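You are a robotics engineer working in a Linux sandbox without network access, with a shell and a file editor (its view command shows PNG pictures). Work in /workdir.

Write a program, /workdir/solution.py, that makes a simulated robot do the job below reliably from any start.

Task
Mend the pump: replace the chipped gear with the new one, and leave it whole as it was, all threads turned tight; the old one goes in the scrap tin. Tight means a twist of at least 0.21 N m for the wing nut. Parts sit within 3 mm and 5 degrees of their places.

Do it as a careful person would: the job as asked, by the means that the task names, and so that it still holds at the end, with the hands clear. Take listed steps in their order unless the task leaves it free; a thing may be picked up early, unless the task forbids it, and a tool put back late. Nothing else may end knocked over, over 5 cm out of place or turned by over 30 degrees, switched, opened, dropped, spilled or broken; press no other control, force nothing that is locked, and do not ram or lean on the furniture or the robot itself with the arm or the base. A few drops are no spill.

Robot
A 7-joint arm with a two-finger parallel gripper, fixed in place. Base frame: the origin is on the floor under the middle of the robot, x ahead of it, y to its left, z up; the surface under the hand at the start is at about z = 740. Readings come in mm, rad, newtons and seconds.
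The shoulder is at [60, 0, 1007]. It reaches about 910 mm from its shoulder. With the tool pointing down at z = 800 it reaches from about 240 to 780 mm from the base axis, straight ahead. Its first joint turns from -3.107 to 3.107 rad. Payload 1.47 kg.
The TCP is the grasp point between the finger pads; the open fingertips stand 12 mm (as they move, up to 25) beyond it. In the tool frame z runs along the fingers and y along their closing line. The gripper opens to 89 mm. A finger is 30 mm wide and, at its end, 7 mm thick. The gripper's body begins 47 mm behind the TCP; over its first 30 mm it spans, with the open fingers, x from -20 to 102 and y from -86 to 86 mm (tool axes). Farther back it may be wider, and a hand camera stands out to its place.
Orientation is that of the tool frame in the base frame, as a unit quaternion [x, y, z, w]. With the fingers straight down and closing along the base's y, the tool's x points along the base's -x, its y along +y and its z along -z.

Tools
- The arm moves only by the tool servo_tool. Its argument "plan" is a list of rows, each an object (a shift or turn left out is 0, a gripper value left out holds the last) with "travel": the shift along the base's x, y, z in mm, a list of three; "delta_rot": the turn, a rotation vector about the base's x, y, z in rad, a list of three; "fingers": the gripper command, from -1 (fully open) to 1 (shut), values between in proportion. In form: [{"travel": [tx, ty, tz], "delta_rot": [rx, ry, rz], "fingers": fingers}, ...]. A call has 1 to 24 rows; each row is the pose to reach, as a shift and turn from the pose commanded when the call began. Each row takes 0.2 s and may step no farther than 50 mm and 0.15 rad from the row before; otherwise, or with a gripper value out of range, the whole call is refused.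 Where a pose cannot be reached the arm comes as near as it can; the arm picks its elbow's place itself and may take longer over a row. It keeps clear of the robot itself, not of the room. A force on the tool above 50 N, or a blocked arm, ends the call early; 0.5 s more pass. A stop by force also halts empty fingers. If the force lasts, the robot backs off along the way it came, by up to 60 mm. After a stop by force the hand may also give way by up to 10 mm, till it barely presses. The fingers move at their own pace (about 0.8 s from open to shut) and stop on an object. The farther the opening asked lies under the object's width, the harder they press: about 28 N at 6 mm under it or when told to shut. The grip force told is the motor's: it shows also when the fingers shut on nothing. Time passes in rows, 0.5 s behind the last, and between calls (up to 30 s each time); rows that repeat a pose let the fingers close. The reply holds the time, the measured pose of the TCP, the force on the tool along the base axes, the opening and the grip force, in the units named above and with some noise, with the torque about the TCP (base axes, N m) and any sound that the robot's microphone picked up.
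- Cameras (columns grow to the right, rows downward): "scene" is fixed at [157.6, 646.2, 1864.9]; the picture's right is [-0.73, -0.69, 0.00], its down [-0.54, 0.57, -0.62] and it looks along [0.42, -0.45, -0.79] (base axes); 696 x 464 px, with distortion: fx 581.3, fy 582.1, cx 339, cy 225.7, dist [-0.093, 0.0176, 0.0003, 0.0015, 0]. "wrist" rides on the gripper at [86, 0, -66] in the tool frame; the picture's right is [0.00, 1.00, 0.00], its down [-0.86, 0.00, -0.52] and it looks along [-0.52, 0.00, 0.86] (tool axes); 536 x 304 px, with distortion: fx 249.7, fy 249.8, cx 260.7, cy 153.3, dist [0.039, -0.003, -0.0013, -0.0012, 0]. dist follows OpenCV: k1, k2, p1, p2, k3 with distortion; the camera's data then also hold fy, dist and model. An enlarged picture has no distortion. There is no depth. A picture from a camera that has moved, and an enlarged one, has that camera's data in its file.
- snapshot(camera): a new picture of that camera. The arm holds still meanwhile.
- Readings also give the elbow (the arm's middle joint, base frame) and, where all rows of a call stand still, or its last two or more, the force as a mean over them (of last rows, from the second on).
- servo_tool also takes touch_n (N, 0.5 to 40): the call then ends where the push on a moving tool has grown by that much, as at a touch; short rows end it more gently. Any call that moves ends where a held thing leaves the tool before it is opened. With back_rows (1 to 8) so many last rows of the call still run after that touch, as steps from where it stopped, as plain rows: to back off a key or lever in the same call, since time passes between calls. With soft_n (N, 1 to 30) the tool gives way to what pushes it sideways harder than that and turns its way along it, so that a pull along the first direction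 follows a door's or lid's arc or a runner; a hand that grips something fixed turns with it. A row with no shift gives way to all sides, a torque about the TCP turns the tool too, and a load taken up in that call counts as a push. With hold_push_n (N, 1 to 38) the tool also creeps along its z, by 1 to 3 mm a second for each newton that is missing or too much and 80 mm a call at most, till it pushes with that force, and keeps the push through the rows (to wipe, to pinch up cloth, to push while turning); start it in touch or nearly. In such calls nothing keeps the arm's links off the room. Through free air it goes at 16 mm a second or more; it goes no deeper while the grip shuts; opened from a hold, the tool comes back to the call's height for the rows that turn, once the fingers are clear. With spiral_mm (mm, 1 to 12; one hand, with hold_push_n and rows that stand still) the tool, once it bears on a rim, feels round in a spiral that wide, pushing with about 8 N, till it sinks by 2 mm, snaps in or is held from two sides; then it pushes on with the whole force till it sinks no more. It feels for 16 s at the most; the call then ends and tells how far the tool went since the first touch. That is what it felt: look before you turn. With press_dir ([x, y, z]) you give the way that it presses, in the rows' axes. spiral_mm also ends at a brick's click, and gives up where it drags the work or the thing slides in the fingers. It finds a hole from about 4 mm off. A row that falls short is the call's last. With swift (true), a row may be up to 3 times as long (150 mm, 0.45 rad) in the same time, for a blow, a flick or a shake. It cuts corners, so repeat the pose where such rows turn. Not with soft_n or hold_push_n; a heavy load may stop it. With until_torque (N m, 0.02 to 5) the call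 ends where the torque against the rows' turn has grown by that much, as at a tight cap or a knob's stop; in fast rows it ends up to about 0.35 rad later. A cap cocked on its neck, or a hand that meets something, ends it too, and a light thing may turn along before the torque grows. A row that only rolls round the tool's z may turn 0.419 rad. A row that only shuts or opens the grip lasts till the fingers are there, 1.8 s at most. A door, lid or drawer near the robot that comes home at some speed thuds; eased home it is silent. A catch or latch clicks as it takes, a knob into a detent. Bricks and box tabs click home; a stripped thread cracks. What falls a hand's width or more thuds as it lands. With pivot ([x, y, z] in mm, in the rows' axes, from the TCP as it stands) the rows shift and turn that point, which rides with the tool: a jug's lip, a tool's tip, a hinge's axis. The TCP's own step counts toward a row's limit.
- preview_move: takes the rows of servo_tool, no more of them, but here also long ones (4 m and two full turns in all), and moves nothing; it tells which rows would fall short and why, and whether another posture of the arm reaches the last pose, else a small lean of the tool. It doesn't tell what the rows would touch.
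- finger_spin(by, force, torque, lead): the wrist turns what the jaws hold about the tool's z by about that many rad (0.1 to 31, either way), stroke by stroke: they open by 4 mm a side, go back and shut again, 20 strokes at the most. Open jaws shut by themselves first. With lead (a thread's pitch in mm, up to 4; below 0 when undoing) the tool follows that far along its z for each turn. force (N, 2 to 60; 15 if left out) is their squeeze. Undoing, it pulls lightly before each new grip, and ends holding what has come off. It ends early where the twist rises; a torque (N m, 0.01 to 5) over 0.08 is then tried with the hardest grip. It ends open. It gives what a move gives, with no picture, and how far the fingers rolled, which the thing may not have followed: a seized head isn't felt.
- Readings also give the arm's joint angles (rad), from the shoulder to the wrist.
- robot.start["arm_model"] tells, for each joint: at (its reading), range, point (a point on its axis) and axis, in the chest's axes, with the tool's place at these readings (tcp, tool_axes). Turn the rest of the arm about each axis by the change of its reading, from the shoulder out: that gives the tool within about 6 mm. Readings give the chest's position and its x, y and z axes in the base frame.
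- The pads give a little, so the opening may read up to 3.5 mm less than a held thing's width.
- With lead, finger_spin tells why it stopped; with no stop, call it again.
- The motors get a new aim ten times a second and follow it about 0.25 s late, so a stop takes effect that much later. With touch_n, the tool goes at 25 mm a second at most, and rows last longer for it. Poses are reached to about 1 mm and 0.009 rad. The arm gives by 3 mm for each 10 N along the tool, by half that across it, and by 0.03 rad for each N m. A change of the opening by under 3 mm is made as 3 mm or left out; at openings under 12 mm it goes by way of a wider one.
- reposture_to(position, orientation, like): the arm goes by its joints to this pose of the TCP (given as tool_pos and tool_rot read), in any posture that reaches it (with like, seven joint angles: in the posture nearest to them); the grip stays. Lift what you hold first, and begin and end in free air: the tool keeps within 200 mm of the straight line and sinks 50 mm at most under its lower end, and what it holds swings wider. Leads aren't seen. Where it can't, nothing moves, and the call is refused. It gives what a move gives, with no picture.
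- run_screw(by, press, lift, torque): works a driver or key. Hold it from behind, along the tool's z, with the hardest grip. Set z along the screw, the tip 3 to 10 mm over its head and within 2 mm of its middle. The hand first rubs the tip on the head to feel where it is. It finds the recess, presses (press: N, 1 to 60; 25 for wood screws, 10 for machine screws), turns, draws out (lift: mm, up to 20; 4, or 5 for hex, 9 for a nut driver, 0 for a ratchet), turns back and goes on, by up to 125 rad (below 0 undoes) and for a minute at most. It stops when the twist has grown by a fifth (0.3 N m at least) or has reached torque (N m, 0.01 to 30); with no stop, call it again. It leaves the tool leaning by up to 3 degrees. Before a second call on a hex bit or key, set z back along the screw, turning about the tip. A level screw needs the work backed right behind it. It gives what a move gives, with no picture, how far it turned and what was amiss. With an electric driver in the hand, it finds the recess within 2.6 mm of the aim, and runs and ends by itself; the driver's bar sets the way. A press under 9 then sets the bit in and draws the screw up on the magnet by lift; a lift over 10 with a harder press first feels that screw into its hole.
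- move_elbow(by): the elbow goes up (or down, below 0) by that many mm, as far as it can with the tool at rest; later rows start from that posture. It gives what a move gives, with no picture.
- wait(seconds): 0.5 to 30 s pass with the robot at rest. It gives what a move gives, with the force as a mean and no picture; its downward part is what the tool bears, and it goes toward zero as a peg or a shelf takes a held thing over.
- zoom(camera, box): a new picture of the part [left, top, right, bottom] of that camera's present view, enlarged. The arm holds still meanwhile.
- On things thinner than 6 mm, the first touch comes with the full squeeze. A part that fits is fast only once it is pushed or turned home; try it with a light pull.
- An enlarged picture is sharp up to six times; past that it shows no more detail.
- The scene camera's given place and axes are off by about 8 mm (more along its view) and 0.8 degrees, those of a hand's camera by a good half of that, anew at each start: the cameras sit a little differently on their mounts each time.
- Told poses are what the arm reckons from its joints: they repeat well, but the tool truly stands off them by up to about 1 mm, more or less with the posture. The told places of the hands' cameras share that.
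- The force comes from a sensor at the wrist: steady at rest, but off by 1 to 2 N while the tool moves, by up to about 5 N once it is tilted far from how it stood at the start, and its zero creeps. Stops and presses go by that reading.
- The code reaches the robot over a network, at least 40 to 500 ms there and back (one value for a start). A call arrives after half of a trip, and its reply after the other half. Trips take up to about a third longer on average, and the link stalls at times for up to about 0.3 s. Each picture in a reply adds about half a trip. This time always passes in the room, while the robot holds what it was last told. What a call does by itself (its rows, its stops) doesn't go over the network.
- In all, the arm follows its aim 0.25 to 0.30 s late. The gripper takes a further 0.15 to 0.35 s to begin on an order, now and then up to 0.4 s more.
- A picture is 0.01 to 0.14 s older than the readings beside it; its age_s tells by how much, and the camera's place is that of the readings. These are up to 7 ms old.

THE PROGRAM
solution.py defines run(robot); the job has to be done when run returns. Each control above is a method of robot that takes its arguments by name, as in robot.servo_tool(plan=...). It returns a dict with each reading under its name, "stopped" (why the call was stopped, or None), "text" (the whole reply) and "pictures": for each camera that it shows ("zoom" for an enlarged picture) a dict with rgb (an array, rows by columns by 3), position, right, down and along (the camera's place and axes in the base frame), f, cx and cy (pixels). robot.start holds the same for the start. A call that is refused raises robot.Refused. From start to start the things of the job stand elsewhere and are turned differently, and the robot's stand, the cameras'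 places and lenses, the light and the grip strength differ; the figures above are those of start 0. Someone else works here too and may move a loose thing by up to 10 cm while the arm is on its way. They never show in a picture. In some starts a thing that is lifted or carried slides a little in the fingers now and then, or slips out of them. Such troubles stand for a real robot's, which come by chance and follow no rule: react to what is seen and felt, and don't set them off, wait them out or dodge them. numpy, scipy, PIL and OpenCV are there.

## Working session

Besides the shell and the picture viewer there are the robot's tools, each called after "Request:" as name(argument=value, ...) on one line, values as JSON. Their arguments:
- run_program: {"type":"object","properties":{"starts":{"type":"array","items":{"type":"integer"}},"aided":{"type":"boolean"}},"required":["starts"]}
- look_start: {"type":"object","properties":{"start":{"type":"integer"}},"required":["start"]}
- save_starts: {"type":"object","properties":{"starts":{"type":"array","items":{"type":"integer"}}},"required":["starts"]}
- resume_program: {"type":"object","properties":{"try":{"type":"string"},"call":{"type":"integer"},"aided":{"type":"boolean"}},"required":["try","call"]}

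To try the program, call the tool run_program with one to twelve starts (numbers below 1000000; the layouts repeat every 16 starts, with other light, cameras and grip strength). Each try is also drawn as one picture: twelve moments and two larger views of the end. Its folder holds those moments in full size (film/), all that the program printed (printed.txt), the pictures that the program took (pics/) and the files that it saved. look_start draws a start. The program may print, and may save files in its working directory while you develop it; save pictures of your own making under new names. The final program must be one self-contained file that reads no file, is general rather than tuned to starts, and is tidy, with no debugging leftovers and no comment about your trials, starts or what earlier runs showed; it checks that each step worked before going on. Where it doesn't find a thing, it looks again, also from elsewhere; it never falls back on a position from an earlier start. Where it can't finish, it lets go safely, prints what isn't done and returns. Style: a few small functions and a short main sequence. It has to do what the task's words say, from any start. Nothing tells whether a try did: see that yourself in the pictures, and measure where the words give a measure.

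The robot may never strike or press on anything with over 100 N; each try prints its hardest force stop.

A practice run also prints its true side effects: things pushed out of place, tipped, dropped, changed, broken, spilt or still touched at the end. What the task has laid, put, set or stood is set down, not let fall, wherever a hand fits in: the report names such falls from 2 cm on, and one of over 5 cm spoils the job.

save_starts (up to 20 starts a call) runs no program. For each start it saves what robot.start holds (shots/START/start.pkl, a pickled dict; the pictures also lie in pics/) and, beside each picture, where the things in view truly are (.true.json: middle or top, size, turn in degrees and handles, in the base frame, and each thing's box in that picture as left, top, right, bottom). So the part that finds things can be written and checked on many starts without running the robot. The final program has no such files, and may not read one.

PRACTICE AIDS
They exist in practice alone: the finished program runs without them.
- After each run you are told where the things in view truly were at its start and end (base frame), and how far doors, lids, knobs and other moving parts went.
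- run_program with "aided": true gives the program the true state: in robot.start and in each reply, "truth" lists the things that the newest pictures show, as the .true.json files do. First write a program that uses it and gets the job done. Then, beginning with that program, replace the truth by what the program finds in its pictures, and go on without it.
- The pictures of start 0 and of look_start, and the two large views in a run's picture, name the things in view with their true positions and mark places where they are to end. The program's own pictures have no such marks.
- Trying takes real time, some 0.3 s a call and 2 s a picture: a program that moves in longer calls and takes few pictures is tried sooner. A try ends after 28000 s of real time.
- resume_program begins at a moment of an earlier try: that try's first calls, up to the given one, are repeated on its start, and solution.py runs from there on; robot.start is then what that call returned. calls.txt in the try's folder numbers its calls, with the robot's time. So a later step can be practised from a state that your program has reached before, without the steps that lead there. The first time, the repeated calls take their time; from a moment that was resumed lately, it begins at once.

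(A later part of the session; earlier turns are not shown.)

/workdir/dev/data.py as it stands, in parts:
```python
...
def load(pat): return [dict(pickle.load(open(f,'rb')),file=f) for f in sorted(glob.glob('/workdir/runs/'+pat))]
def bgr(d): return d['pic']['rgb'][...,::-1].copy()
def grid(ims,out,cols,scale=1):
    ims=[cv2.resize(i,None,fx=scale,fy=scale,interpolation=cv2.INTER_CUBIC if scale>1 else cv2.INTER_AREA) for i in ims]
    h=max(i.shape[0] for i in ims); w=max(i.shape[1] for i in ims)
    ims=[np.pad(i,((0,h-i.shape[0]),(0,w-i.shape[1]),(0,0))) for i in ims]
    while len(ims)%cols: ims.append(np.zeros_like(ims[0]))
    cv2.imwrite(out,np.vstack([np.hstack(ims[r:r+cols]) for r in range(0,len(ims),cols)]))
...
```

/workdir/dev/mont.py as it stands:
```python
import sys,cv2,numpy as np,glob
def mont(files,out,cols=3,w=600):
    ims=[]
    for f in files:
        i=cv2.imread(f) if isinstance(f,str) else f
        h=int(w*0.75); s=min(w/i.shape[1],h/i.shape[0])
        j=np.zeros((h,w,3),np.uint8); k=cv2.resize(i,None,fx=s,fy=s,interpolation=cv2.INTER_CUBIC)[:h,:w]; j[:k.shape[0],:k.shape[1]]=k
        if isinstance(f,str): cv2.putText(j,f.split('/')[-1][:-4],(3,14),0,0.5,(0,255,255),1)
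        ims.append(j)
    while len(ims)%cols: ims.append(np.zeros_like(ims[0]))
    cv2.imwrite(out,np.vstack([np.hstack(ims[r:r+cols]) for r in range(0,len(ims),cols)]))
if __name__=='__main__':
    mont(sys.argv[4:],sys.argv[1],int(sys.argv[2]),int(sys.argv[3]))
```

View /workdir/dev/m1.png

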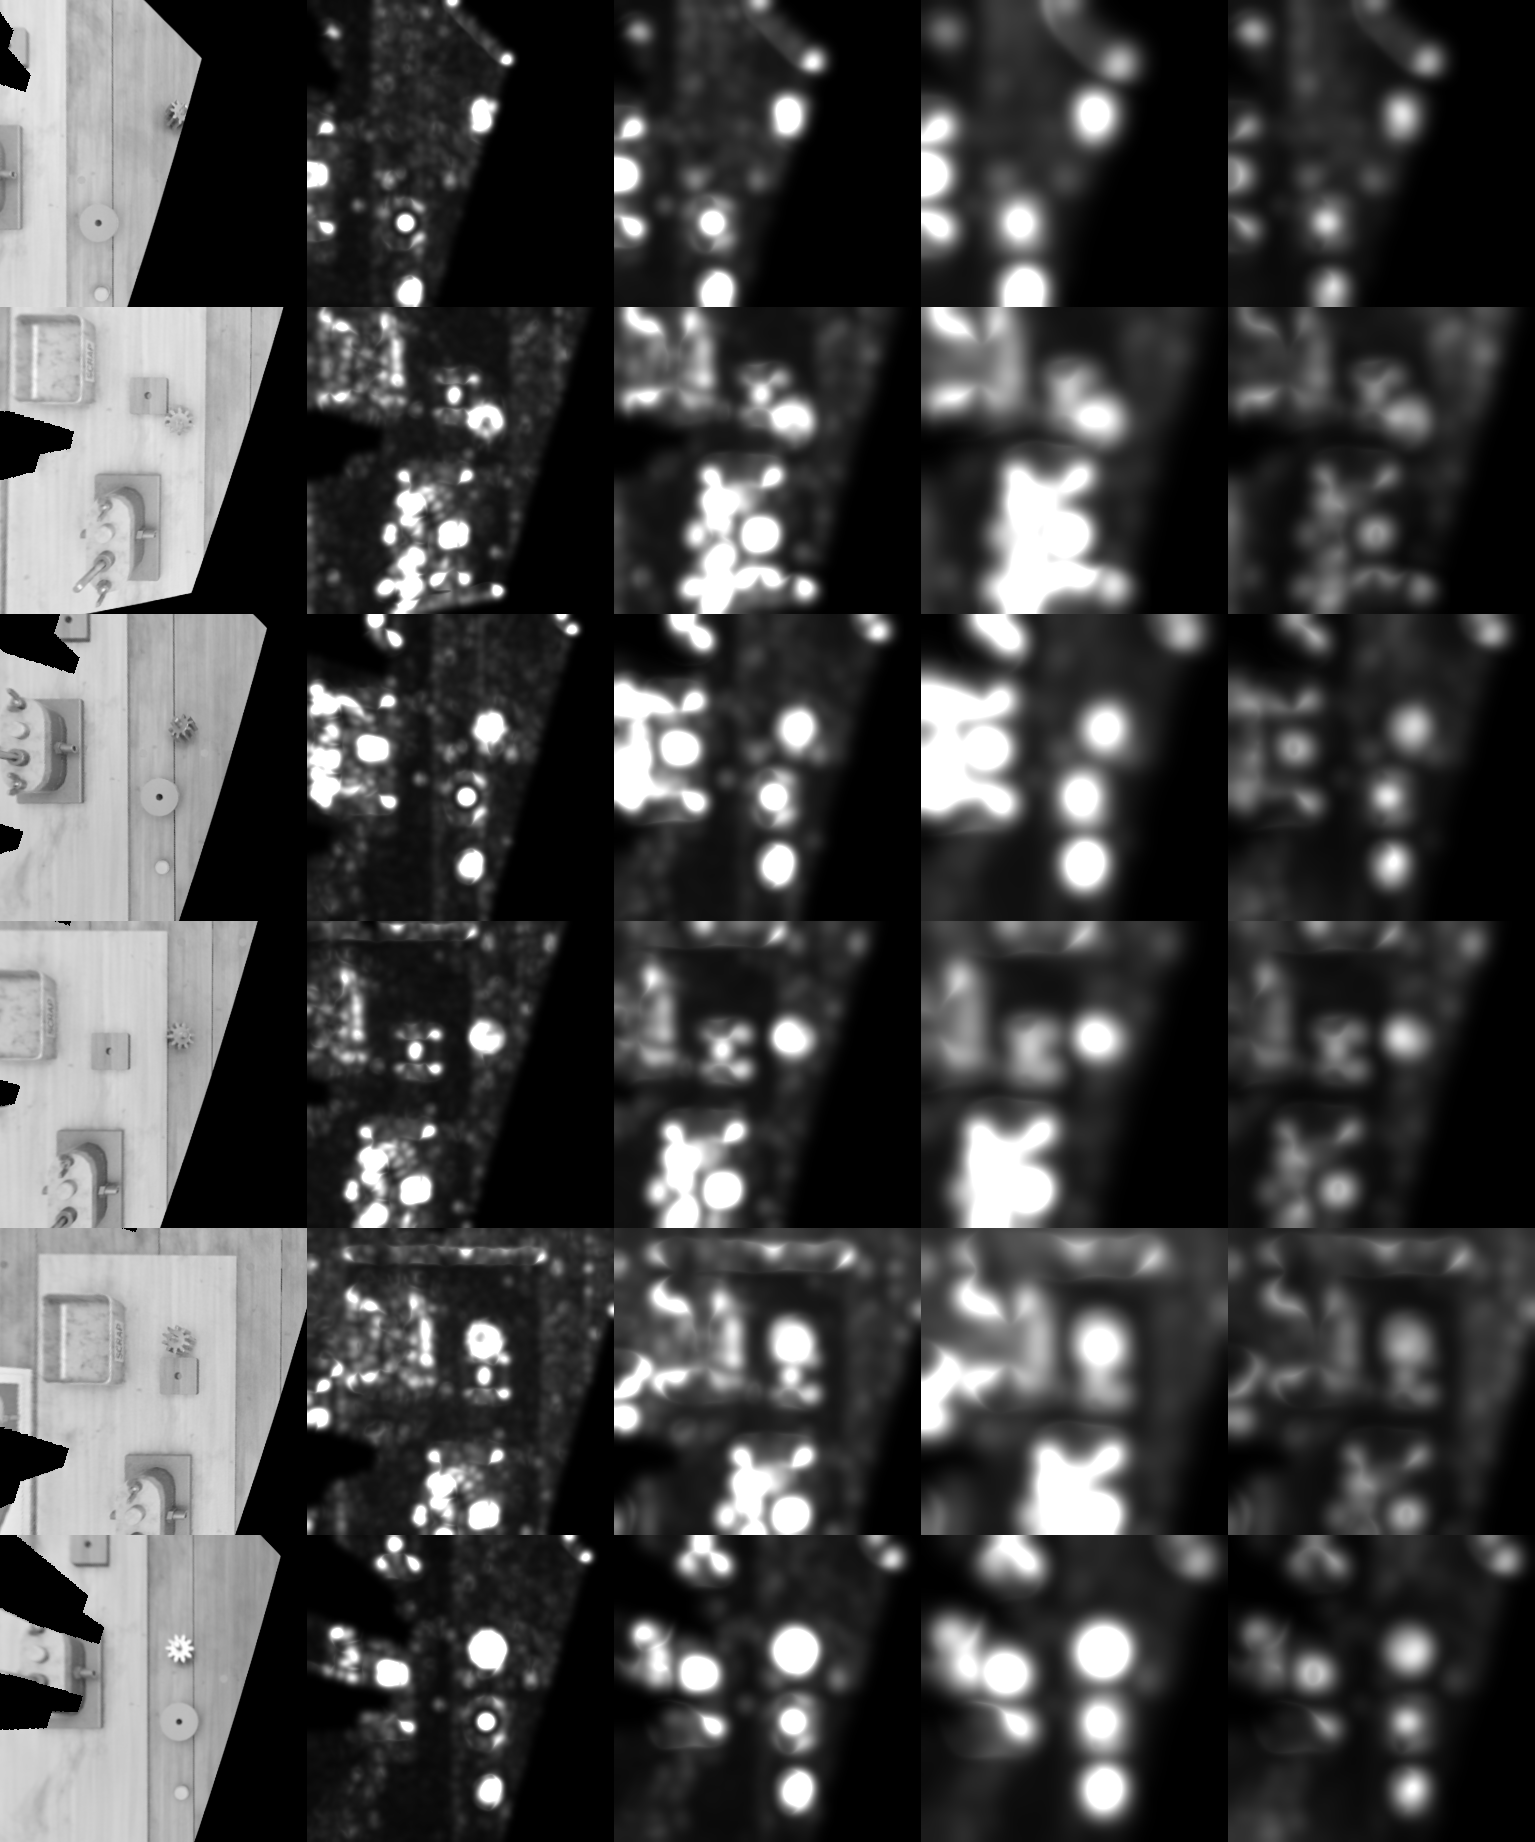

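```bash
cd /workdir && sed -n 1,200p dev/aided.py | grep -n -A32 "def unscrew" | head -70; grep -n "" runs/013_start0/log.txt | cut -c1-230 | sed -n 28,150p
```

```text
28:      T new gear (585.0, 162.0, 822.0) -144.0 1
29:#19  {'touch_n': 4} 437.1; p: [584.6, 162.0, 822.3]; F: [0.8, 0.0, 0.0]; T: [0.0, 0.06, 0.0]; gap: 9.9; gf: 28.0; stopped in row 14: touch; online yaw -104.9
30:      T new gear (585.0, 162.0, 788.0) -144.0 0
31:#21   439.0; p: [584.1, 161.8, 883.0]; F: [0.5, -0.5, 0.1]; T: [0.04, 0.04, 0.0]; gap: 23.9; gf: 0.0 yaw -104.9
32:== pick pump cover
33:#23   442.0; p: [414.8, 219.4, 894.7]; F: [0.1, -0.1, 0.4]; T: [0.0, 0.0, 0.0]; gap: 73.6; gf: 0.1 yaw -89.7
34:#24   443.3; p: [415.6, 220.0, 804.1]; F: [0.6, -0.1, 0.3]; T: [0.01, 0.07, 0.0]; gap: 73.6; gf: 0.0 yaw -89.7
35:#26   445.0; p: [415.0, 218.6, 763.3]; F: [0.0, -0.5, 0.2]; T: [0.07, -0.02, 0.0]; gap: 73.6; gf: 0.0 yaw -89.7
36:#27   447.1; p: [415.1, 218.6, 763.5]; F: [0.3, -0.1, 0.2]; mean force: [0.02, -0.18, 0.69]; T: [0.05, -0.04, -0.03]; gap: 58.0; gf: 27.8 yaw -89.7
37:      T pump cover (415.0, 219.0, 750.0) -90.0 0
38:#29   448.8; p: [415.2, 218.4, 783.5]; F: [-0.1, -0.3, -1.5]; T: [0.02, -0.05, -0.01]; gap: 58.0; gf: 28.0 yaw -89.7
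39:#30   450.1; p: [415.0, 217.7, 893.9]; F: [0.0, -0.2, -1.9]; T: [0.0, -0.01, 0.0]; gap: 58.0; gf: 27.4 yaw -89.8
40:      T pump cover (415.0, 219.0, 882.0) -90.0 0
41:   in hand [  0.    1.3 -11.9] -0.002828852427532169 0
42:#32   452.4; p: [584.8, 179.8, 882.2]; F: [0.5, -0.1, -1.8]; T: [0.0, 0.06, 0.0]; gap: 58.0; gf: 27.9 yaw -89.7
43:      T pump cover (585.0, 180.0, 869.0) -90.0 0
44:#34  {'touch_n': 4} 458.3; p: [584.5, 179.6, 817.7]; F: [-0.2, -0.4, -1.6]; T: [0.05, -0.05, 0.01]; gap: 58.0; gf: 27.5; stopped in row 24: touch; online yaw -89.7
45:      T drive gear (585.0, 198.0, 809.0) -90.0 0
46:      T pump cover (585.0, 180.0, 804.0) -90.0 0
47:#36   460.2; p: [584.6, 180.0, 877.7]; F: [0.3, -0.2, -0.1]; T: [0.0, 0.05, -0.01]; gap: 75.6; gf: 0.2 yaw -89.7
48:== pick wing nut
49:#38   463.8; p: [419.7, 329.2, 894.5]; F: [0.3, -0.2, -0.3]; T: [0.02, 0.02, 0.0]; gap: 18.3; gf: 0.1 yaw -89.8
50:#39   464.9; p: [419.3, 331.0, 817.1]; F: [0.0, -0.3, -0.3]; T: [0.05, -0.01, 0.0]; gap: 18.3; gf: 0.0 yaw -89.7
51:#41   466.7; p: [419.4, 329.0, 777.3]; F: [-0.4, -0.3, 0.0]; T: [0.04, -0.07, 0.0]; gap: 18.3; gf: 0.0 yaw -89.7
52:#42   468.2; p: [419.4, 328.9, 777.3]; F: [-0.3, -0.1, 0.1]; mean force: [-0.17, -0.19, 0.06]; T: [0.01, -0.07, 0.0]; gap: 3.2; gf: 25.4 yaw -89.7
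53:      T wing nut (420.0, 329.0, 749.0) 90.0 2
54:#44   469.9; p: [419.3, 328.6, 796.9]; F: [0.0, -0.2, -0.4]; T: [0.02, -0.02, -0.01]; gap: 3.2; gf: 25.4 yaw -89.8
55:#45   471.2; p: [419.5, 328.5, 895.1]; F: [0.7, -0.7, 0.1]; T: [0.09, 0.08, 0.0]; gap: 3.2; gf: 25.4 yaw -89.8
56:      T wing nut (420.0, 329.0, 867.0) 90.0 2
57:   in hand [  0.5   0.5 -28.1] 3.1387638011622605 2
58:#47   473.6; p: [584.7, 231.7, 858.3]; F: [-0.1, 0.1, -0.6]; T: [-0.01, -0.03, 0.0]; gap: 3.2; gf: 25.6 yaw -89.8
59:      T wing nut (585.0, 232.0, 830.0) 90.0 1
60:#49  {'touch_n': 2} 476.2; p: [584.4, 231.7, 847.5]; F: [0.0, -0.3, 0.4]; T: [0.04, -0.05, 0.0]; gap: 3.2; gf: 25.2; stopped in row 9: touch; online yaw -89.7
61:      T drive gear (584.0, 198.0, 809.0) -90.0 0
62:      T wing nut (584.0, 232.0, 819.0) 90.0 0
63:      T pump body (584.0, 180.0, 784.0) -90.0 0
64:#51   477.4; p: [584.4, 231.7, 847.5]; F: [0.1, -0.1, 0.1]; T: [0.02, -0.02, 0.01]; gap: 3.2; gf: 25.3 yaw -89.7
65:#52  {'until_torque': 0.15} 479.7; p: [584.5, 232.7, 846.8]; F: [-2.1, 1.9, -0.2]; T: [0.16, 0.03, 0.02]; gap: 3.2; gf: 25.4 yaw 89.8
66:#53   480.9; p: [584.5, 232.8, 846.8]; F: [0.2, 3.0, -4.9]; mean force: [0.35, 3.04, -4.85]; T: [0.13, -0.05, 0.03]; gap: 3.2; gf: 25.8 yaw -270.2
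67:      T wing nut (584.0, 232.0, 818.0) -90.0 0
68:#55   482.1; p: [584.5, 232.8, 846.8]; F: [-2.2, 1.6, 0.1]; T: [0.15, 0.03, 0.02]; gap: 3.2; gf: 24.8 yaw -270.2
69:#56   486.7; p: [584.5, 232.3, 846.5]; F: [0.7, 0.0, -0.1]; mean force: [0.33, 0.01, -0.12]; T: [0.01, -0.02, -0.01]; gap: 3.2; gf: 25.8 yaw -449.7
70:#57   487.6; p: [584.5, 232.3, 846.5]; F: [0.6, -0.2, -0.3]; T: [0.04, -0.04, -0.01]; gap: 3.2; gf: 25.4 yaw -89.7
71:#58  {'until_torque': 0.15} 490.0; p: [584.4, 231.9, 845.9]; F: [0.7, 0.1, 0.2]; T: [0.06, 0.0, 0.01]; gap: 3.2; gf: 26.1 yaw -269.8
72:#59   491.3; p: [584.4, 231.9, 845.9]; F: [3.0, 1.0, -4.8]; mean force: [2.75, 1.02, -4.83]; T: [0.11, 0.01, -0.01]; gap: 3.2; gf: 25.5 yaw -269.7
73:      T wing nut (584.0, 232.0, 818.0) 90.0 0
74:#61   492.5; p: [584.4, 231.9, 845.9]; F: [-0.1, -0.1, 0.0]; T: [0.05, 0.03, -0.02]; gap: 3.2; gf: 24.8 yaw -269.7
75:#62   497.1; p: [584.4, 231.5, 845.9]; F: [-1.0, -0.7, -0.5]; mean force: [-0.56, -0.47, -0.43]; T: [0.06, 0.06, 0.01]; gap: 3.2; gf: 25.4 yaw -449.8
76:#63   498.0; p: [584.4, 231.5, 845.9]; F: [-1.8, -0.6, -0.4]; T: [0.05, 0.01, 0.02]; gap: 3.2; gf: 25.3 yaw -89.8
77:#64  {'until_torque': 0.15} 500.6; p: [584.4, 232.9, 845.3]; F: [-2.9, 1.1, 0.1]; T: [0.19, 0.08, 0.03]; gap: 3.2; gf: 25.3 yaw -270.0
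78:#65   501.9; p: [584.4, 232.9, 845.3]; F: [0.0, 2.4, -5.2]; mean force: [-0.02, 2.5, -5.12]; T: [0.19, 0.0, 0.02]; gap: 3.2; gf: 25.3 yaw -270.0
79:      T wing nut (584.0, 232.0, 817.0) -90.0 0
80:#67   503.0; p: [584.4, 232.9, 845.3]; F: [-1.6, 1.6, 0.0]; T: [0.19, 0.04, 0.02]; gap: 3.2; gf: 25.6 yaw -270.0
81:#68   507.6; p: [584.2, 232.0, 845.8]; F: [-0.8, -0.6, 0.1]; mean force: [-0.26, -0.12, -0.08]; T: [0.02, 0.07, -0.03]; gap: 3.2; gf: 25.9 yaw -449.7
82:#69   508.5; p: [584.2, 231.9, 845.8]; F: [-1.3, -0.2, 0.1]; T: [-0.02, 0.05, -0.02]; gap: 3.2; gf: 25.6 yaw -89.7
83:#70  {'until_torque': 0.15} 510.9; p: [584.3, 232.6, 845.1]; F: [-1.9, 2.3, 0.4]; T: [0.05, 0.07, 0.03]; gap: 3.2; gf: 25.5 yaw -269.9
84:#71   515.2; p: [584.3, 232.3, 845.5]; F: [0.0, -0.3, -0.2]; mean force: [0.04, -0.17, -0.17]; T: [0.04, 0.02, 0.02]; gap: 3.2; gf: 25.6 yaw -449.8
85:#72   516.1; p: [584.3, 232.3, 845.5]; F: [-1.0, -0.9, 2.1]; T: [0.03, 0.0, 0.02]; gap: 3.2; gf: 25.4 yaw -89.8
86:#73  {'until_torque': 0.15} 518.4; p: [584.4, 232.1, 845.0]; F: [0.1, 0.4, 0.0]; T: [0.02, -0.01, 0.03]; gap: 3.2; gf: 25.4 yaw -269.8
87:#74   522.9; p: [584.4, 231.8, 844.8]; F: [0.1, -0.6, 0.1]; mean force: [-0.03, -0.42, -0.18]; T: [0.06, 0.05, 0.01]; gap: 3.2; gf: 25.6 yaw -449.9
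88:#75   523.7; p: [584.4, 231.8, 844.8]; F: [-1.0, -1.4, 1.8]; T: [0.09, 0.02, 0.0]; gap: 3.2; gf: 25.3 yaw -89.9
89:#76  {'until_torque': 0.15} 526.0; p: [584.2, 232.6, 844.1]; F: [-2.3, 1.3, 0.3]; T: [0.2, -0.02, -0.01]; gap: 3.2; gf: 25.4 yaw -269.8
90:#77   530.4; p: [584.4, 232.0, 844.5]; F: [0.0, 0.1, 0.1]; mean force: [-0.25, -0.24, 0.13]; T: [-0.04, 0.01, 0.02]; gap: 3.2; gf: 25.8 yaw -449.8
91:#78   531.3; p: [584.4, 232.0, 844.5]; F: [-0.7, -0.7, 1.9]; T: [0.0, 0.03, 0.03]; gap: 3.2; gf: 25.0 yaw -89.8
92:#79  {'until_torque': 0.15} 533.6; p: [584.5, 232.2, 843.9]; F: [-1.1, 1.5, 0.0]; T: [-0.01, 0.02, 0.03]; gap: 3.2; gf: 25.0 yaw -270.0
93:#80   537.9; p: [584.5, 232.0, 844.2]; F: [-1.5, 0.0, -0.1]; mean force: [-0.68, -0.06, -0.07]; T: [0.05, -0.04, -0.01]; gap: 3.2; gf: 25.8 yaw -450.0
94:#81   538.9; p: [584.5, 232.0, 844.2]; F: [-1.6, -0.3, 2.0]; T: [0.03, -0.03, -0.01]; gap: 3.2; gf: 25.0 yaw -90.0
95:#82  {'until_torque': 0.15} 541.2; p: [584.5, 232.1, 843.6]; F: [-0.3, 0.1, 0.3]; T: [0.06, -0.04, 0.0]; gap: 3.2; gf: 25.3 yaw -269.8
96:#83   545.8; p: [584.5, 232.2, 843.4]; F: [-0.7, 0.0, 0.1]; mean force: [-0.19, -0.2, -0.08]; T: [-0.02, -0.04, 0.02]; gap: 3.2; gf: 25.8 yaw -449.8
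97:#84   546.7; p: [584.5, 232.2, 843.4]; F: [-1.6, -0.7, 1.9]; T: [0.0, -0.03, 0.02]; gap: 3.2; gf: 24.8 yaw -89.8
98:#85  {'until_torque': 0.15} 549.0; p: [584.3, 231.8, 842.9]; F: [0.4, -0.5, 0.0]; T: [-0.01, 0.05, -0.01]; gap: 3.2; gf: 26.2 yaw -270.0
99:#86   553.4; p: [584.4, 231.5, 842.7]; F: [-0.8, -0.6, -0.1]; mean force: [-0.25, -0.33, -0.16]; T: [0.05, 0.02, 0.02]; gap: 3.2; gf: 25.4 yaw -450.0
100:#87   554.3; p: [584.5, 231.5, 842.7]; F: [-1.1, -0.7, 0.1]; T: [0.09, 0.01, 0.03]; gap: 3.2; gf: 24.8 yaw -90.0
101:#88  {'until_torque': 0.15} 556.6; p: [584.5, 232.7, 842.0]; F: [-2.1, 1.4, -0.2]; T: [0.24, 0.05, 0.03]; gap: 3.2; gf: 25.5 yaw -269.8
102:#89   561.0; p: [584.4, 231.6, 842.1]; F: [-1.4, -0.5, -0.2]; mean force: [-0.55, -0.46, 0.02]; T: [0.01, 0.03, 0.02]; gap: 3.2; gf: 25.2 yaw -449.5
103:#90   561.9; p: [584.4, 231.6, 842.1]; F: [-1.3, -0.8, 2.0]; T: [0.02, 0.05, 0.03]; gap: 3.2; gf: 25.2 yaw -89.6
104:#91   563.0; p: [584.3, 231.6, 842.0]; F: [-0.7, 0.1, 2.4]; T: [-0.02, -0.01, -0.02]; gap: 3.2; gf: 25.3 yaw -101.0
105:#92   564.1; p: [584.3, 231.7, 842.0]; F: [-0.9, -0.2, 3.0]; T: [0.0, 0.03, 0.03]; gap: 3.2; gf: 25.5 yaw -112.2
106:#93   565.2; p: [584.2, 231.7, 841.9]; F: [-0.9, -0.8, 2.8]; T: [0.05, 0.06, 0.04]; gap: 3.2; gf: 25.6 yaw -123.5
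107:#94   566.3; p: [584.1, 231.8, 841.9]; F: [0.2, -0.1, 0.0]; T: [0.03, 0.0, 0.01]; gap: 3.2; gf: 25.1 yaw -135.0
108:#95   567.4; p: [584.1, 231.9, 841.9]; F: [-2.4, -1.9, 0.9]; T: [0.09, -0.04, 0.02]; gap: 3.2; gf: 25.2 yaw -146.2
109:#96   568.5; p: [584.0, 232.0, 841.8]; F: [-0.2, 0.5, 0.1]; T: [0.01, -0.01, -0.02]; gap: 3.2; gf: 25.4 yaw -157.2
110:#97   569.6; p: [584.0, 232.0, 841.8]; F: [-2.1, 1.3, -0.1]; T: [0.06, -0.04, 0.02]; gap: 3.2; gf: 25.4 yaw -168.3
111:#98   570.7; p: [584.1, 232.0, 842.1]; F: [-2.2, 1.4, 0.0]; T: [0.05, -0.03, 0.02]; gap: 3.2; gf: 25.3 yaw -179.9
112:#99   571.8; p: [584.1, 232.1, 842.0]; F: [-2.8, 1.3, 0.1]; T: [0.08, -0.1, 0.03]; gap: 3.2; gf: 25.4 yaw -191.1
113:#100   572.9; p: [584.1, 232.2, 842.0]; F: [-2.6, 0.7, 0.1]; T: [0.09, -0.05, 0.03]; gap: 3.2; gf: 25.7 yaw -202.3
114:#101   574.0; p: [584.1, 232.3, 841.9]; F: [-2.7, 1.2, 0.1]; T: [0.03, -0.06, 0.03]; gap: 3.2; gf: 25.3 yaw -213.5
115:#102   575.1; p: [584.2, 232.3, 841.9]; F: [-2.7, 1.4, 0.2]; T: [0.06, -0.03, 0.03]; gap: 3.2; gf: 25.9 yaw -224.8
116:#103   576.2; p: [584.3, 232.4, 841.9]; F: [-2.4, 1.5, 0.0]; T: [0.05, -0.01, 0.02]; gap: 3.2; gf: 25.2 yaw -235.9
117:#104   577.3; p: [584.5, 232.4, 841.8]; F: [-2.3, 1.3, -0.1]; T: [0.01, -0.05, 0.03]; gap: 3.2; gf: 25.0 yaw -247.6
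118:#105   578.4; p: [584.5, 232.5, 841.8]; F: [-2.8, 1.3, 0.1]; T: [0.22, -0.03, 0.0]; gap: 3.2; gf: 25.1 yaw -258.6
119:#106   579.5; p: [584.5, 232.8, 841.8]; F: [-2.4, 1.3, 0.1]; T: [0.06, -0.03, 0.02]; gap: 3.2; gf: 25.6 yaw -269.8
120:#107   584.1; p: [584.4, 232.4, 841.8]; F: [0.3, -0.1, -0.1]; mean force: [0.04, -0.21, -0.08]; T: [0.02, -0.01, -0.01]; gap: 3.2; gf: 25.8 yaw -449.6
121:#108   585.0; p: [584.4, 232.4, 841.8]; F: [0.1, -0.3, -0.3]; T: [0.06, -0.04, -0.01]; gap: 3.2; gf: 25.4 yaw -89.6
122:#109   586.0; p: [584.4, 232.4, 841.8]; F: [-0.1, -0.6, 0.1]; T: [0.09, -0.05, 0.0]; gap: 3.2; gf: 25.1 yaw -101.3
123:#110   587.1; p: [584.5, 232.4, 841.8]; F: [-0.1, -0.3, 0.5]; T: [0.06, -0.06, 0.03]; gap: 3.2; gf: 25.3 yaw -112.4
124:#111   588.2; p: [584.5, 232.4, 841.7]; F: [0.0, -0.4, 0.0]; T: [0.05, -0.01, -0.01]; gap: 3.2; gf: 25.7 yaw -123.7
125:#112   589.4; p: [584.5, 232.4, 841.7]; F: [-0.2, -0.3, 0.4]; T: [0.03, -0.05, -0.02]; gap: 3.2; gf: 25.5 yaw -135.0
126:#113   590.5; p: [584.6, 232.3, 841.6]; F: [-0.1, -0.4, 0.1]; T: [0.06, -0.06, 0.01]; gap: 3.2; gf: 25.5 yaw -146.2
127:#114   591.6; p: [584.6, 232.3, 841.6]; F: [-0.1, 0.1, 0.1]; T: [0.02, -0.03, -0.01]; gap: 3.2; gf: 24.8 yaw -157.2
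128:#115   592.7; p: [584.9, 232.0, 841.6]; F: [-0.3, 0.1, 0.2]; T: [0.05, -0.08, -0.02]; gap: 3.2; gf: 25.6 yaw -168.7
129:#116   593.8; p: [584.9, 232.0, 841.5]; F: [-0.3, -0.1, -0.2]; T: [0.01, -0.03, 0.01]; gap: 3.2; gf: 25.3 yaw -179.8
130:#117   594.9; p: [584.9, 232.0, 841.5]; F: [-0.6, -1.0, 0.1]; T: [0.12, -0.09, -0.01]; gap: 3.2; gf: 25.5 yaw -191.1
131:#118   596.0; p: [584.8, 231.9, 841.5]; F: [0.5, -0.6, 0.4]; T: [0.09, 0.08, -0.01]; gap: 3.2; gf: 25.5 yaw -202.3
132:#119   597.1; p: [584.8, 231.9, 841.4]; F: [0.0, 0.2, 0.2]; T: [-0.01, -0.02, -0.02]; gap: 3.2; gf: 25.3 yaw -213.8
133:#120   598.2; p: [584.8, 231.9, 841.4]; F: [0.1, 0.2, -0.1]; T: [0.0, 0.01, -0.02]; gap: 3.2; gf: 24.6 yaw -224.7
134:#121   599.3; p: [584.7, 231.9, 841.3]; F: [0.1, -0.5, 0.3]; T: [0.1, 0.0, 0.01]; gap: 3.2; gf: 25.2 yaw -236.1
135:#122   600.4; p: [584.7, 231.9, 841.3]; F: [-0.1, 0.1, 0.1]; T: [0.01, -0.04, 0.0]; gap: 3.2; gf: 25.1 yaw -247.4
136:#123   601.5; p: [584.8, 232.0, 841.3]; F: [-0.1, -1.0, -0.3]; T: [0.19, 0.02, 0.0]; gap: 3.2; gf: 25.8 yaw -258.6
137:#124   602.5; p: [584.8, 231.9, 841.2]; F: [-0.2, -0.9, -0.3]; T: [0.13, -0.05, 0.02]; gap: 3.2; gf: 25.1 yaw -269.8
138:#125   606.9; p: [584.7, 231.7, 841.8]; F: [-0.7, -0.5, 0.2]; mean force: [-0.33, -0.47, 0.01]; T: [0.05, -0.08, 0.02]; gap: 3.2; gf: 25.3 yaw -449.8
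139:#126   607.8; p: [584.7, 231.7, 841.8]; F: [-0.6, -0.7, 0.3]; T: [0.07, -0.04, 0.02]; gap: 3.2; gf: 25.6 yaw -89.8
140:#127   608.9; p: [584.7, 231.7, 841.8]; F: [0.3, 0.0, -0.2]; T: [0.19, -0.08, 0.09]; gap: 3.2; gf: 25.8 yaw -100.9
141:#128   610.2; p: [584.6, 231.7, 841.8]; F: [-0.9, -1.8, 1.1]; mean force: [-0.09, -0.8, 0.5]; T: [0.14, 0.0, 0.08]; gap: 3.2; gf: 26.0 yaw -102.6
142:#129   611.5; p: [584.6, 231.7, 841.8]; F: [-0.3, -0.2, 0.1]; mean force: [-0.3, -0.43, 0.25]; T: [0.02, -0.06, 0.12]; gap: 3.2; gf: 24.8 yaw -104.3
143:#130   612.8; p: [584.6, 231.6, 841.8]; F: [0.0, -0.8, 0.2]; mean force: [0.04, -0.65, 0.05]; T: [0.07, -0.01, 0.16]; gap: 3.2; gf: 25.4 yaw -105.9
144:#131   614.1; p: [584.6, 231.7, 841.8]; F: [0.0, -0.1, -0.2]; mean force: [-0.44, -0.91, -0.09]; T: [-0.09, -0.07, 0.14]; gap: 3.2; gf: 24.9 yaw -107.8
145:#132   615.5; p: [584.6, 231.7, 841.8]; F: [0.4, -0.7, -0.2]; mean force: [0.05, -0.67, 0.35]; T: [0.22, -0.08, 0.15]; gap: 3.2; gf: 25.0 yaw -109.4
146:#133   616.8; p: [584.6, 231.7, 841.8]; F: [0.1, -0.6, 0.1]; mean force: [-0.43, -0.8, 0.59]; T: [0.14, -0.1, 0.17]; gap: 3.2; gf: 25.2 yaw -111.2
147:#134   618.1; p: [584.6, 231.7, 841.8]; F: [-1.5, -1.6, 1.4]; mean force: [-0.63, -0.58, 0.46]; T: [0.08, -0.06, 0.15]; gap: 3.2; gf: 25.7 yaw -112.7
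148:#135   619.4; p: [584.6, 231.7, 841.8]; F: [-1.1, -1.1, 0.9]; mean force: [-0.27, -0.31, 0.2]; T: [-0.04, 0.03, 0.17]; gap: 3.2; gf: 25.2 yaw -114.5
149:#136   620.7; p: [584.6, 231.7, 841.8]; F: [0.6, -0.3, -0.2]; mean force: [0.41, -0.52, 0.4]; T: [-0.14, 0.1, 0.21]; gap: 3.2; gf: 25.4 yaw -116.2
150:#137   622.0; p: [584.6, 231.8, 841.8]; F: [1.6, 0.5, -0.1]; mean force: [0.17, -0.95, 0.48]; T: [-0.01, -0.03, 0.27]; gap: 3.6; gf: 24.8 yaw -118.0
```

```bash
cd /workdir && grep -n "" runs/013_start0/log.txt | cut -c1-230 | sed -n '151,175p'; echo; grep -n "" runs/013_start0/log.txt | cut -c1-230 | tail -42;  cat dev/aided.py | tail -62
```

```text
151:#138   623.3; p: [584.6, 231.8, 841.8]; F: [-1.0, -1.7, 1.8]; mean force: [-0.12, -0.65, 0.86]; T: [-0.05, 0.07, 0.21]; gap: 3.6; gf: 25.2 yaw -119.6
152:#139   624.6; p: [584.6, 231.8, 841.8]; F: [0.0, -0.5, 0.0]; mean force: [0.09, -0.48, 0.44]; T: [-0.07, 0.05, 0.26]; gap: 3.6; gf: 24.8 yaw -121.2
153:#140   625.9; p: [584.6, 231.8, 841.8]; F: [0.1, 0.0, 0.1]; mean force: [-0.05, -0.39, 0.53]; T: [0.02, -0.03, 0.28]; gap: 3.6; gf: 25.8 yaw -122.9
154:#141   627.2; p: [584.6, 231.8, 841.8]; F: [1.6, 1.1, 0.3]; mean force: [-0.02, -0.33, 0.72]; T: [-0.13, 0.02, 0.32]; gap: 3.6; gf: 25.5 yaw -124.5
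155:#142   628.4; p: [584.6, 231.8, 841.8]; F: [1.6, 0.5, 0.2]; mean force: [0.03, -0.83, 0.86]; T: [-0.01, -0.02, 0.36]; gap: 3.6; gf: 25.2 yaw -126.4
156:#143   629.7; p: [584.5, 231.9, 841.8]; F: [-0.6, -1.3, 1.2]; mean force: [0.02, -0.97, 0.7]; T: [-0.04, 0.02, 0.3]; gap: 3.6; gf: 25.1 yaw -128.0
157:#144   631.0; p: [584.5, 231.9, 841.8]; F: [-1.1, -2.0, 1.6]; mean force: [0.17, -1.07, 0.91]; T: [0.13, -0.04, 0.34]; gap: 3.6; gf: 25.3 yaw -129.7
158:#145   632.3; p: [584.5, 231.9, 841.7]; F: [-1.3, -1.6, 2.2]; mean force: [0.28, -0.75, 0.95]; T: [0.0, 0.02, 0.38]; gap: 3.6; gf: 25.0 yaw -131.3
159:#146   633.6; p: [584.8, 231.6, 870.5]; F: [0.0, -0.8, 0.0]; T: [0.09, -0.03, 0.0]; gap: 14.0; gf: 0.1 yaw -131.8
160:      T wing nut (585.0, 232.0, 813.0) 49.0 0
161:== pick wing nut
162:#148   636.8; p: [418.7, 380.0, 895.1]; F: [-0.4, -0.8, 0.0]; T: [0.1, -0.07, -0.01]; gap: 18.8; gf: 0.1 yaw -89.9
163:#149   637.9; p: [420.4, 380.2, 817.7]; F: [0.0, -0.2, 0.6]; T: [0.03, -0.03, 0.0]; gap: 18.8; gf: 0.1 yaw -90.0
164:#151   639.6; p: [419.8, 379.0, 777.4]; F: [0.1, -0.3, 0.0]; T: [0.03, -0.01, 0.01]; gap: 18.8; gf: 0.1 yaw -90.0
165:#152   641.1; p: [419.8, 379.0, 777.4]; F: [0.0, -0.6, -0.2]; mean force: [0.22, -0.4, -0.06]; T: [0.06, -0.02, 0.01]; gap: 3.2; gf: 25.5 yaw -90.0
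166:      T wing nut (420.0, 379.0, 749.0) 90.0 1
167:#154   642.9; p: [419.5, 378.9, 797.5]; F: [0.2, -0.8, -0.3]; T: [0.11, 0.0, -0.01]; gap: 3.2; gf: 25.4 yaw -90.0
168:#155   644.2; p: [419.1, 378.4, 894.4]; F: [0.5, -0.6, -0.1]; T: [0.06, 0.03, -0.01]; gap: 3.2; gf: 25.8 yaw -89.9
169:      T wing nut (419.0, 379.0, 866.0) 90.0 1
170:   in hand [ -0.1   0.6 -28.4] 3.1401792262632653 1
171:#157   647.1; p: [584.4, 127.9, 857.9]; F: [-0.3, -0.6, -0.3]; T: [0.08, -0.07, 0.01]; gap: 3.2; gf: 25.5 yaw -89.9
172:      T wing nut (584.0, 128.0, 830.0) 90.0 1
173:#159  {'touch_n': 2} 649.2; p: [584.5, 127.8, 851.8]; F: [0.1, -0.5, -0.4]; T: [0.03, -0.03, 0.0]; gap: 3.2; gf: 26.1; stopped in row 6: touch; online yaw -89.9
174:      T wing nut (584.0, 128.0, 824.0) 90.0 1
175:#161   650.3; p: [584.7, 127.9, 852.0]; F: [0.0, -0.4, -0.3]; T: [0.04, -0.04, 0.0]; gap: 3.2; gf: 25.4 yaw -89.9

208:#194   696.7; p: [584.0, 127.0, 880.3]; F: [0.0, -0.2, -0.1]; T: [0.03, -0.02, 0.01]; gap: 14.0; gf: 0.0 yaw -312.6
209:      T belt pulley (520.0, 369.0, 766.0) -90.0 0
210:      T wing nut (585.0, 128.0, 819.0) 150.0 0
211:== pick belt pulley
212:#196   703.5; p: [533.7, 318.2, 894.7]; F: [0.2, -0.2, -0.1]; T: [0.01, 0.0, 0.0]; gap: 72.4; gf: 0.0 yaw -137.8
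213:#197   705.4; p: [519.8, 370.4, 895.6]; F: [0.4, -0.3, -0.5]; T: [0.03, 0.02, 0.0]; gap: 72.4; gf: 0.1 yaw -90.2
214:#198   706.6; p: [519.3, 370.0, 826.1]; F: [0.4, -0.3, -0.4]; T: [0.03, 0.04, 0.0]; gap: 72.4; gf: 0.0 yaw -90.2
215:#200   708.4; p: [519.6, 368.8, 785.8]; F: [0.1, -0.2, 0.3]; T: [0.02, -0.01, 0.01]; gap: 72.4; gf: 0.0 yaw -90.3
216:#201   710.4; p: [519.5, 368.7, 785.8]; F: [0.3, -0.2, 0.3]; mean force: [0.19, -0.19, 0.16]; T: [-0.01, 0.03, 0.01]; gap: 56.0; gf: 28.1 yaw -90.3
217:#203   712.1; p: [520.0, 369.5, 806.4]; F: [0.5, -0.5, -2.5]; T: [0.05, 0.04, 0.0]; gap: 56.0; gf: 28.3 yaw -90.3
218:#204   713.5; p: [519.5, 368.0, 894.4]; F: [0.4, -0.4, -2.6]; T: [0.03, 0.03, 0.0]; gap: 56.0; gf: 27.9 yaw -90.3
219:      T belt pulley (520.0, 369.0, 875.0) -90.0 0
220:   in hand [  0.5   1.  -19.4] 0.005657693536297526 0
221:#206   715.8; p: [584.7, 197.3, 891.7]; F: [-0.1, 0.0, -2.0]; T: [-0.02, -0.04, 0.0]; gap: 56.0; gf: 27.7 yaw -90.3
222:      T belt pulley (585.0, 198.0, 872.0) -90.0 0
223:#208  {'touch_n': 4} 720.3; p: [584.8, 197.5, 847.4]; F: [0.0, -0.1, -2.2]; T: [-0.01, -0.04, 0.01]; gap: 56.0; gf: 28.4; stopped in row 17: touch; online yaw -90.2
224:      T belt pulley (585.0, 198.0, 828.0) -90.0 0
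225:#210   722.9; p: [584.5, 198.0, 907.2]; F: [-0.5, -0.5, -0.9]; T: [0.04, -0.09, 0.01]; gap: 75.6; gf: 0.1 yaw -90.2
226:== pick yellow shaft cap
227:#212   725.6; p: [500.1, 304.5, 895.6]; F: [0.0, -0.6, -0.3]; T: [0.07, -0.04, 0.01]; gap: 37.7; gf: 0.0 yaw -90.3
228:#213   726.8; p: [499.6, 304.7, 819.6]; F: [0.0, -0.2, -0.1]; T: [0.01, -0.04, 0.01]; gap: 37.7; gf: 0.0 yaw -90.2
229:#215   728.6; p: [501.1, 304.6, 779.7]; F: [-0.3, -0.3, -0.4]; T: [0.02, -0.08, 0.01]; gap: 37.7; gf: 0.1 yaw -90.2
230:#216   730.1; p: [501.0, 304.5, 779.6]; F: [0.1, -0.2, -1.0]; mean force: [-0.01, -0.26, -0.35]; T: [0.02, -0.02, 0.01]; gap: 21.6; gf: 27.7 yaw -90.2
231:#218   731.8; p: [500.8, 304.4, 800.0]; F: [0.0, -0.3, -0.6]; T: [0.02, -0.04, 0.01]; gap: 21.6; gf: 28.1 yaw -90.3
232:#219   733.1; p: [500.3, 304.5, 894.2]; F: [0.3, -0.7, -0.3]; T: [0.09, 0.02, 0.02]; gap: 21.6; gf: 27.6 yaw -90.3
233:      T yellow shaft cap (501.0, 306.0, 876.0) -90.0 0
234:   in hand [  0.7   1.5 -18.2] 0.005657693536297526 0
235:#221   735.3; p: [584.7, 198.0, 883.7]; F: [0.1, 0.0, 0.1]; T: [-0.02, -0.03, 0.0]; gap: 21.6; gf: 27.5 yaw -90.2
236:      T yellow shaft cap (585.0, 199.0, 864.0) -90.0 0
237:#223  {'touch_n': 3} 737.4; p: [584.7, 197.6, 877.0]; F: [-0.2, -0.5, -0.1]; T: [0.0, -0.05, 0.01]; gap: 21.6; gf: 28.3; stopped in row 6: touch; online yaw -90.3
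238:#224   738.5; p: [584.8, 197.7, 877.5]; F: [-0.1, -0.6, 0.2]; mean force: [-0.09, -0.61, -0.02]; T: [0.0, -0.02, 0.0]; gap: 21.6; gf: 28.2 yaw -90.2
239:      T yellow shaft cap (585.0, 198.0, 858.0) -90.0 0
240:#226  {'touch_n': 10} 741.0; p: [585.5, 197.7, 871.6]; F: [-1.0, -0.5, 1.0]; T: [-0.03, -0.04, 0.01]; gap: 21.6; gf: 28.0; stopped in row 7: touch; online yaw -90.2
241:#227   742.0; p: [585.6, 197.7, 871.6]; F: [-0.8, -0.2, 0.9]; mean force: [-0.68, -0.46, 1.03]; T: [-0.05, -0.03, 0.01]; gap: 21.6; gf: 28.0 yaw -90.2
242:      T yellow shaft cap (586.0, 198.0, 852.0) -90.0 0
243:#229  {'touch_n': 10} 743.9; p: [585.1, 197.6, 870.2]; F: [-0.4, -0.9, -1.4]; T: [-0.03, 0.06, 0.01]; gap: 21.6; gf: 27.8; heard: snap; stopped in row 5: touch; online yaw -90.3
244:#230   745.0; p: [585.0, 197.5, 870.4]; F: [-0.1, -0.7, -2.4]; mean force: [-0.2, -0.74, -2.11]; T: [0.0, 0.05, 0.01]; gap: 21.6; gf: 28.7 yaw -90.2
245:      T yellow shaft cap (585.0, 198.0, 851.0) -90.0 0
246:#232  {'touch_n': 10} 747.0; p: [585.0, 197.5, 870.2]; F: [-0.4, -1.2, -0.1]; T: [0.06, 0.05, 0.01]; gap: 21.6; gf: 27.9; stopped in row 5: touch; online yaw -90.2
247:#233   748.0; p: [585.1, 197.5, 870.2]; F: [-0.2, -1.0, -0.3]; mean force: [-0.42, -1.04, -0.24]; T: [0.02, 0.06, 0.0]; gap: 21.6; gf: 27.6 yaw -90.2
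248:#235   750.0; p: [584.6, 198.1, 910.5]; F: [-0.3, -0.1, -0.1]; T: [-0.02, -0.07, -0.01]; gap: 39.6; gf: 0.1 yaw -90.2
249:#236   751.5; p: [434.1, 179.8, 949.8]; F: [-0.6, -0.2, -0.1]; T: [0.0, -0.1, 0.0]; gap: 39.6; gf: 0.0 yaw -90.3
    a.go(at(p, tipz + tip(width) + 15)); a.go(at(p, tipz + tip(width)), step=8, hold=1); a.go(gap=0, hold=2)
    a.look()
def lift(a, z, step=4):
    a.go(at(a.p, z), step=step); a.look()
def park(a, p, yaw, zt, width, z=HIGH):
    a.go(at(p, z), yaw); a.look(); a.go(at(p, zt + 8)); a.look(); a.go(at(p, zt - 6), step=2, touch_n=2); a.go(gap=width + 14, hold=2); a.go(at(p, zt + 40)); a.look()
YA, YB = -PI/2, -1.5*PI
def undo(a, s):
    over(a, s, YB, 14)
    z = 842.
    for k in range(20):
        a.go(at(s, z), hold=1); a.go(gap=0, hold=1); a.go(yaw=YA)
        r = a.go(at(s, z + 3), hold=2)
        z += .5
        if r['ft_force'][2] > -2: break
        a.go(at(s, z), gap=14, hold=2); a.go(at(s, z + 9)); a.go(yaw=YB)
    lift(a, 870)
def screw(a, s):
    a.go(at(s, 870), YA); a.look(); a.go(at(s, 858), hold=1); a.go(at(s, 844), step=1.5, touch_n=2); a.look()
    z = a.p[2]
    for k in range(20):
        a.go(at(s, z - 1), hold=1)
        r = a.go(yaw=YB, until_torque=0.2, rstep=0.3 if k < 10 else 0.15)
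        if r['stopped']:
            a.call('wait', seconds=0.5); a.look()
            for i in range(12):
                r = a.go(yaw=a.yaw - 0.04, hold=2)
                if abs(r['wrist_torque'][2]) > 0.4: break
            a.look()
            break
        if k < 3: a.go(at(s, z + 2), hold=2); a.look()
        z = max(z - .5, 842)
        a.go(at(s, z), gap=14, hold=2); a.go(at(s, z + 9)); a.go(yaw=YA); a.go(at(s, z), hold=1); a.go(gap=0, hold=1)
    a.go(gap=14, hold=2); a.go(at(s, 870)); a.look()
def run(robot):
    a = Arm(robot)
    c, _, _ = a.find('pump cover')
    a.posture([450, c[1] * .7, 1000], YA)
    c, _, _ = a.find('pump cover')
    shaft, idler, s1, s2 = [c + [0, u, 0] for u in (18, -18, 52, -52)]
    P = dict(cap=c + [-85, 125, 0], pulley=c + [-65, 190, 0], n1=c + [-165, 150, 0], n2=c + [-165, 200, 0], cover=c + [-170, 40, 0])
    pick(a, 'yellow shaft cap', shaft, YA, 845, 22); lift(a, HIGH); park(a, P['cap'], YA, 754 + 25.5, 22)
    pick(a, 'belt pulley', shaft, YA, 826, 56); lift(a, HIGH); park(a, P['pulley'], YA, 764 + 22, 56)
    undo(a, s1); park(a, P['n1'], YA, 752.8 + 25, 3, 870)
    undo(a, s2); a.go(at(s2, HIGH)); park(a, P['n2'], YA, 752.8 + 25, 3)
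    pick(a, 'pump cover', c, YA, 796, 58); lift(a, 885); park(a, P['cover'], YA, 742 + 21.5, 58, 885)
    pick(a, 'chipped gear', idler, YA, 796, 10); lift(a, 870)
    t, _, _ = a.find('scrap tin')
    if t[0] > 750: t[0] -= 25
    park(a, t, YA, 786 + 25.3, 10, 870)
    g, gy, gt = a.find('new gear')
    pick(a, 'new gear', g, YA, g[2] + 8, 10, 870); g, gy, gt = a.find('new gear'); lift(a, 870)
    dy = (np.radians(-72) - gy + PI/10) % (PI/5) - PI/10
    a.go(at(idler, 870), YA + dy); a.look(); a.go(at(idler, 846), hold=1); a.go(at(idler, 816), step=2, touch_n=3); a.look(); a.go(gap=24, hold=2); a.go(at(idler, 870)); a.look()
    pick(a, 'pump cover', P['cover'], YA, 742, 58); lift(a, 885, 20)
    a.go(at(c, 885)); a.look(); a.go(at(c, 812), step=3, touch_n=4); a.look(); a.go(gap=76, hold=2); a.go(at(c, 870)); a.look()
    for n, s in (('n1', s1), ('n2', s2)):
        pick(a, 'wing nut', P[n], YA, 752.8, 3); lift(a, HIGH, 20); a.go(at(s, HIGH)); screw(a, s)
    pick(a, 'belt pulley', P['pulley'], YA, 764, 56); lift(a, HIGH, 20)
    a.go(at(shaft, HIGH)); a.look(); a.go(at(shaft, 843), step=3, touch_n=4); a.look(); a.go(gap=76, hold=2); a.go(at(shaft, HIGH)); a.look()
    pick(a, 'yellow shaft cap', P['cap'], YA, 754, 22); lift(a, HIGH, 20)
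    a.go(at(shaft, HIGH)); a.look(); a.go(at(shaft, 862), step=2, touch_n=25); a.look(); a.go(gap=40, hold=2); a.go(at(shaft, HIGH)); a.go(at(c - [150, 0, 0], 950)); a.look()
```

```bash
cd /workdir/dev && export PYTHONDONTWRITEBYTECODE=1 && python - <<'E'
from data import *
ds=[d for d in load('013_start0/*.pkl') if d['tag'] in ('pre','grip','held','above')]
print([d['file'][-12:] for d in ds])
grid([bgr(d) for d in ds],'m2.png',4,.9)
E
```

```text
['/d04_pre.pkl', 'd05_grip.pkl', 'd06_held.pkl', '07_above.pkl', '/d10_pre.pkl', 'd11_grip.pkl', 'd12_held.pkl', '13_above.pkl', '/d16_pre.pkl', 'd17_grip.pkl', 'd18_held.pkl', '19_above.pkl', '/d25_pre.pkl', 'd26_grip.pkl', 'd27_held.pkl', '28_above.pkl', '/d32_pre.pkl', 'd33_grip.pkl', 'd34_held.pkl', '35_above.pkl', '/d38_pre.pkl', 'd39_grip.pkl', 'd40_held.pkl', '41_above.pkl']
```

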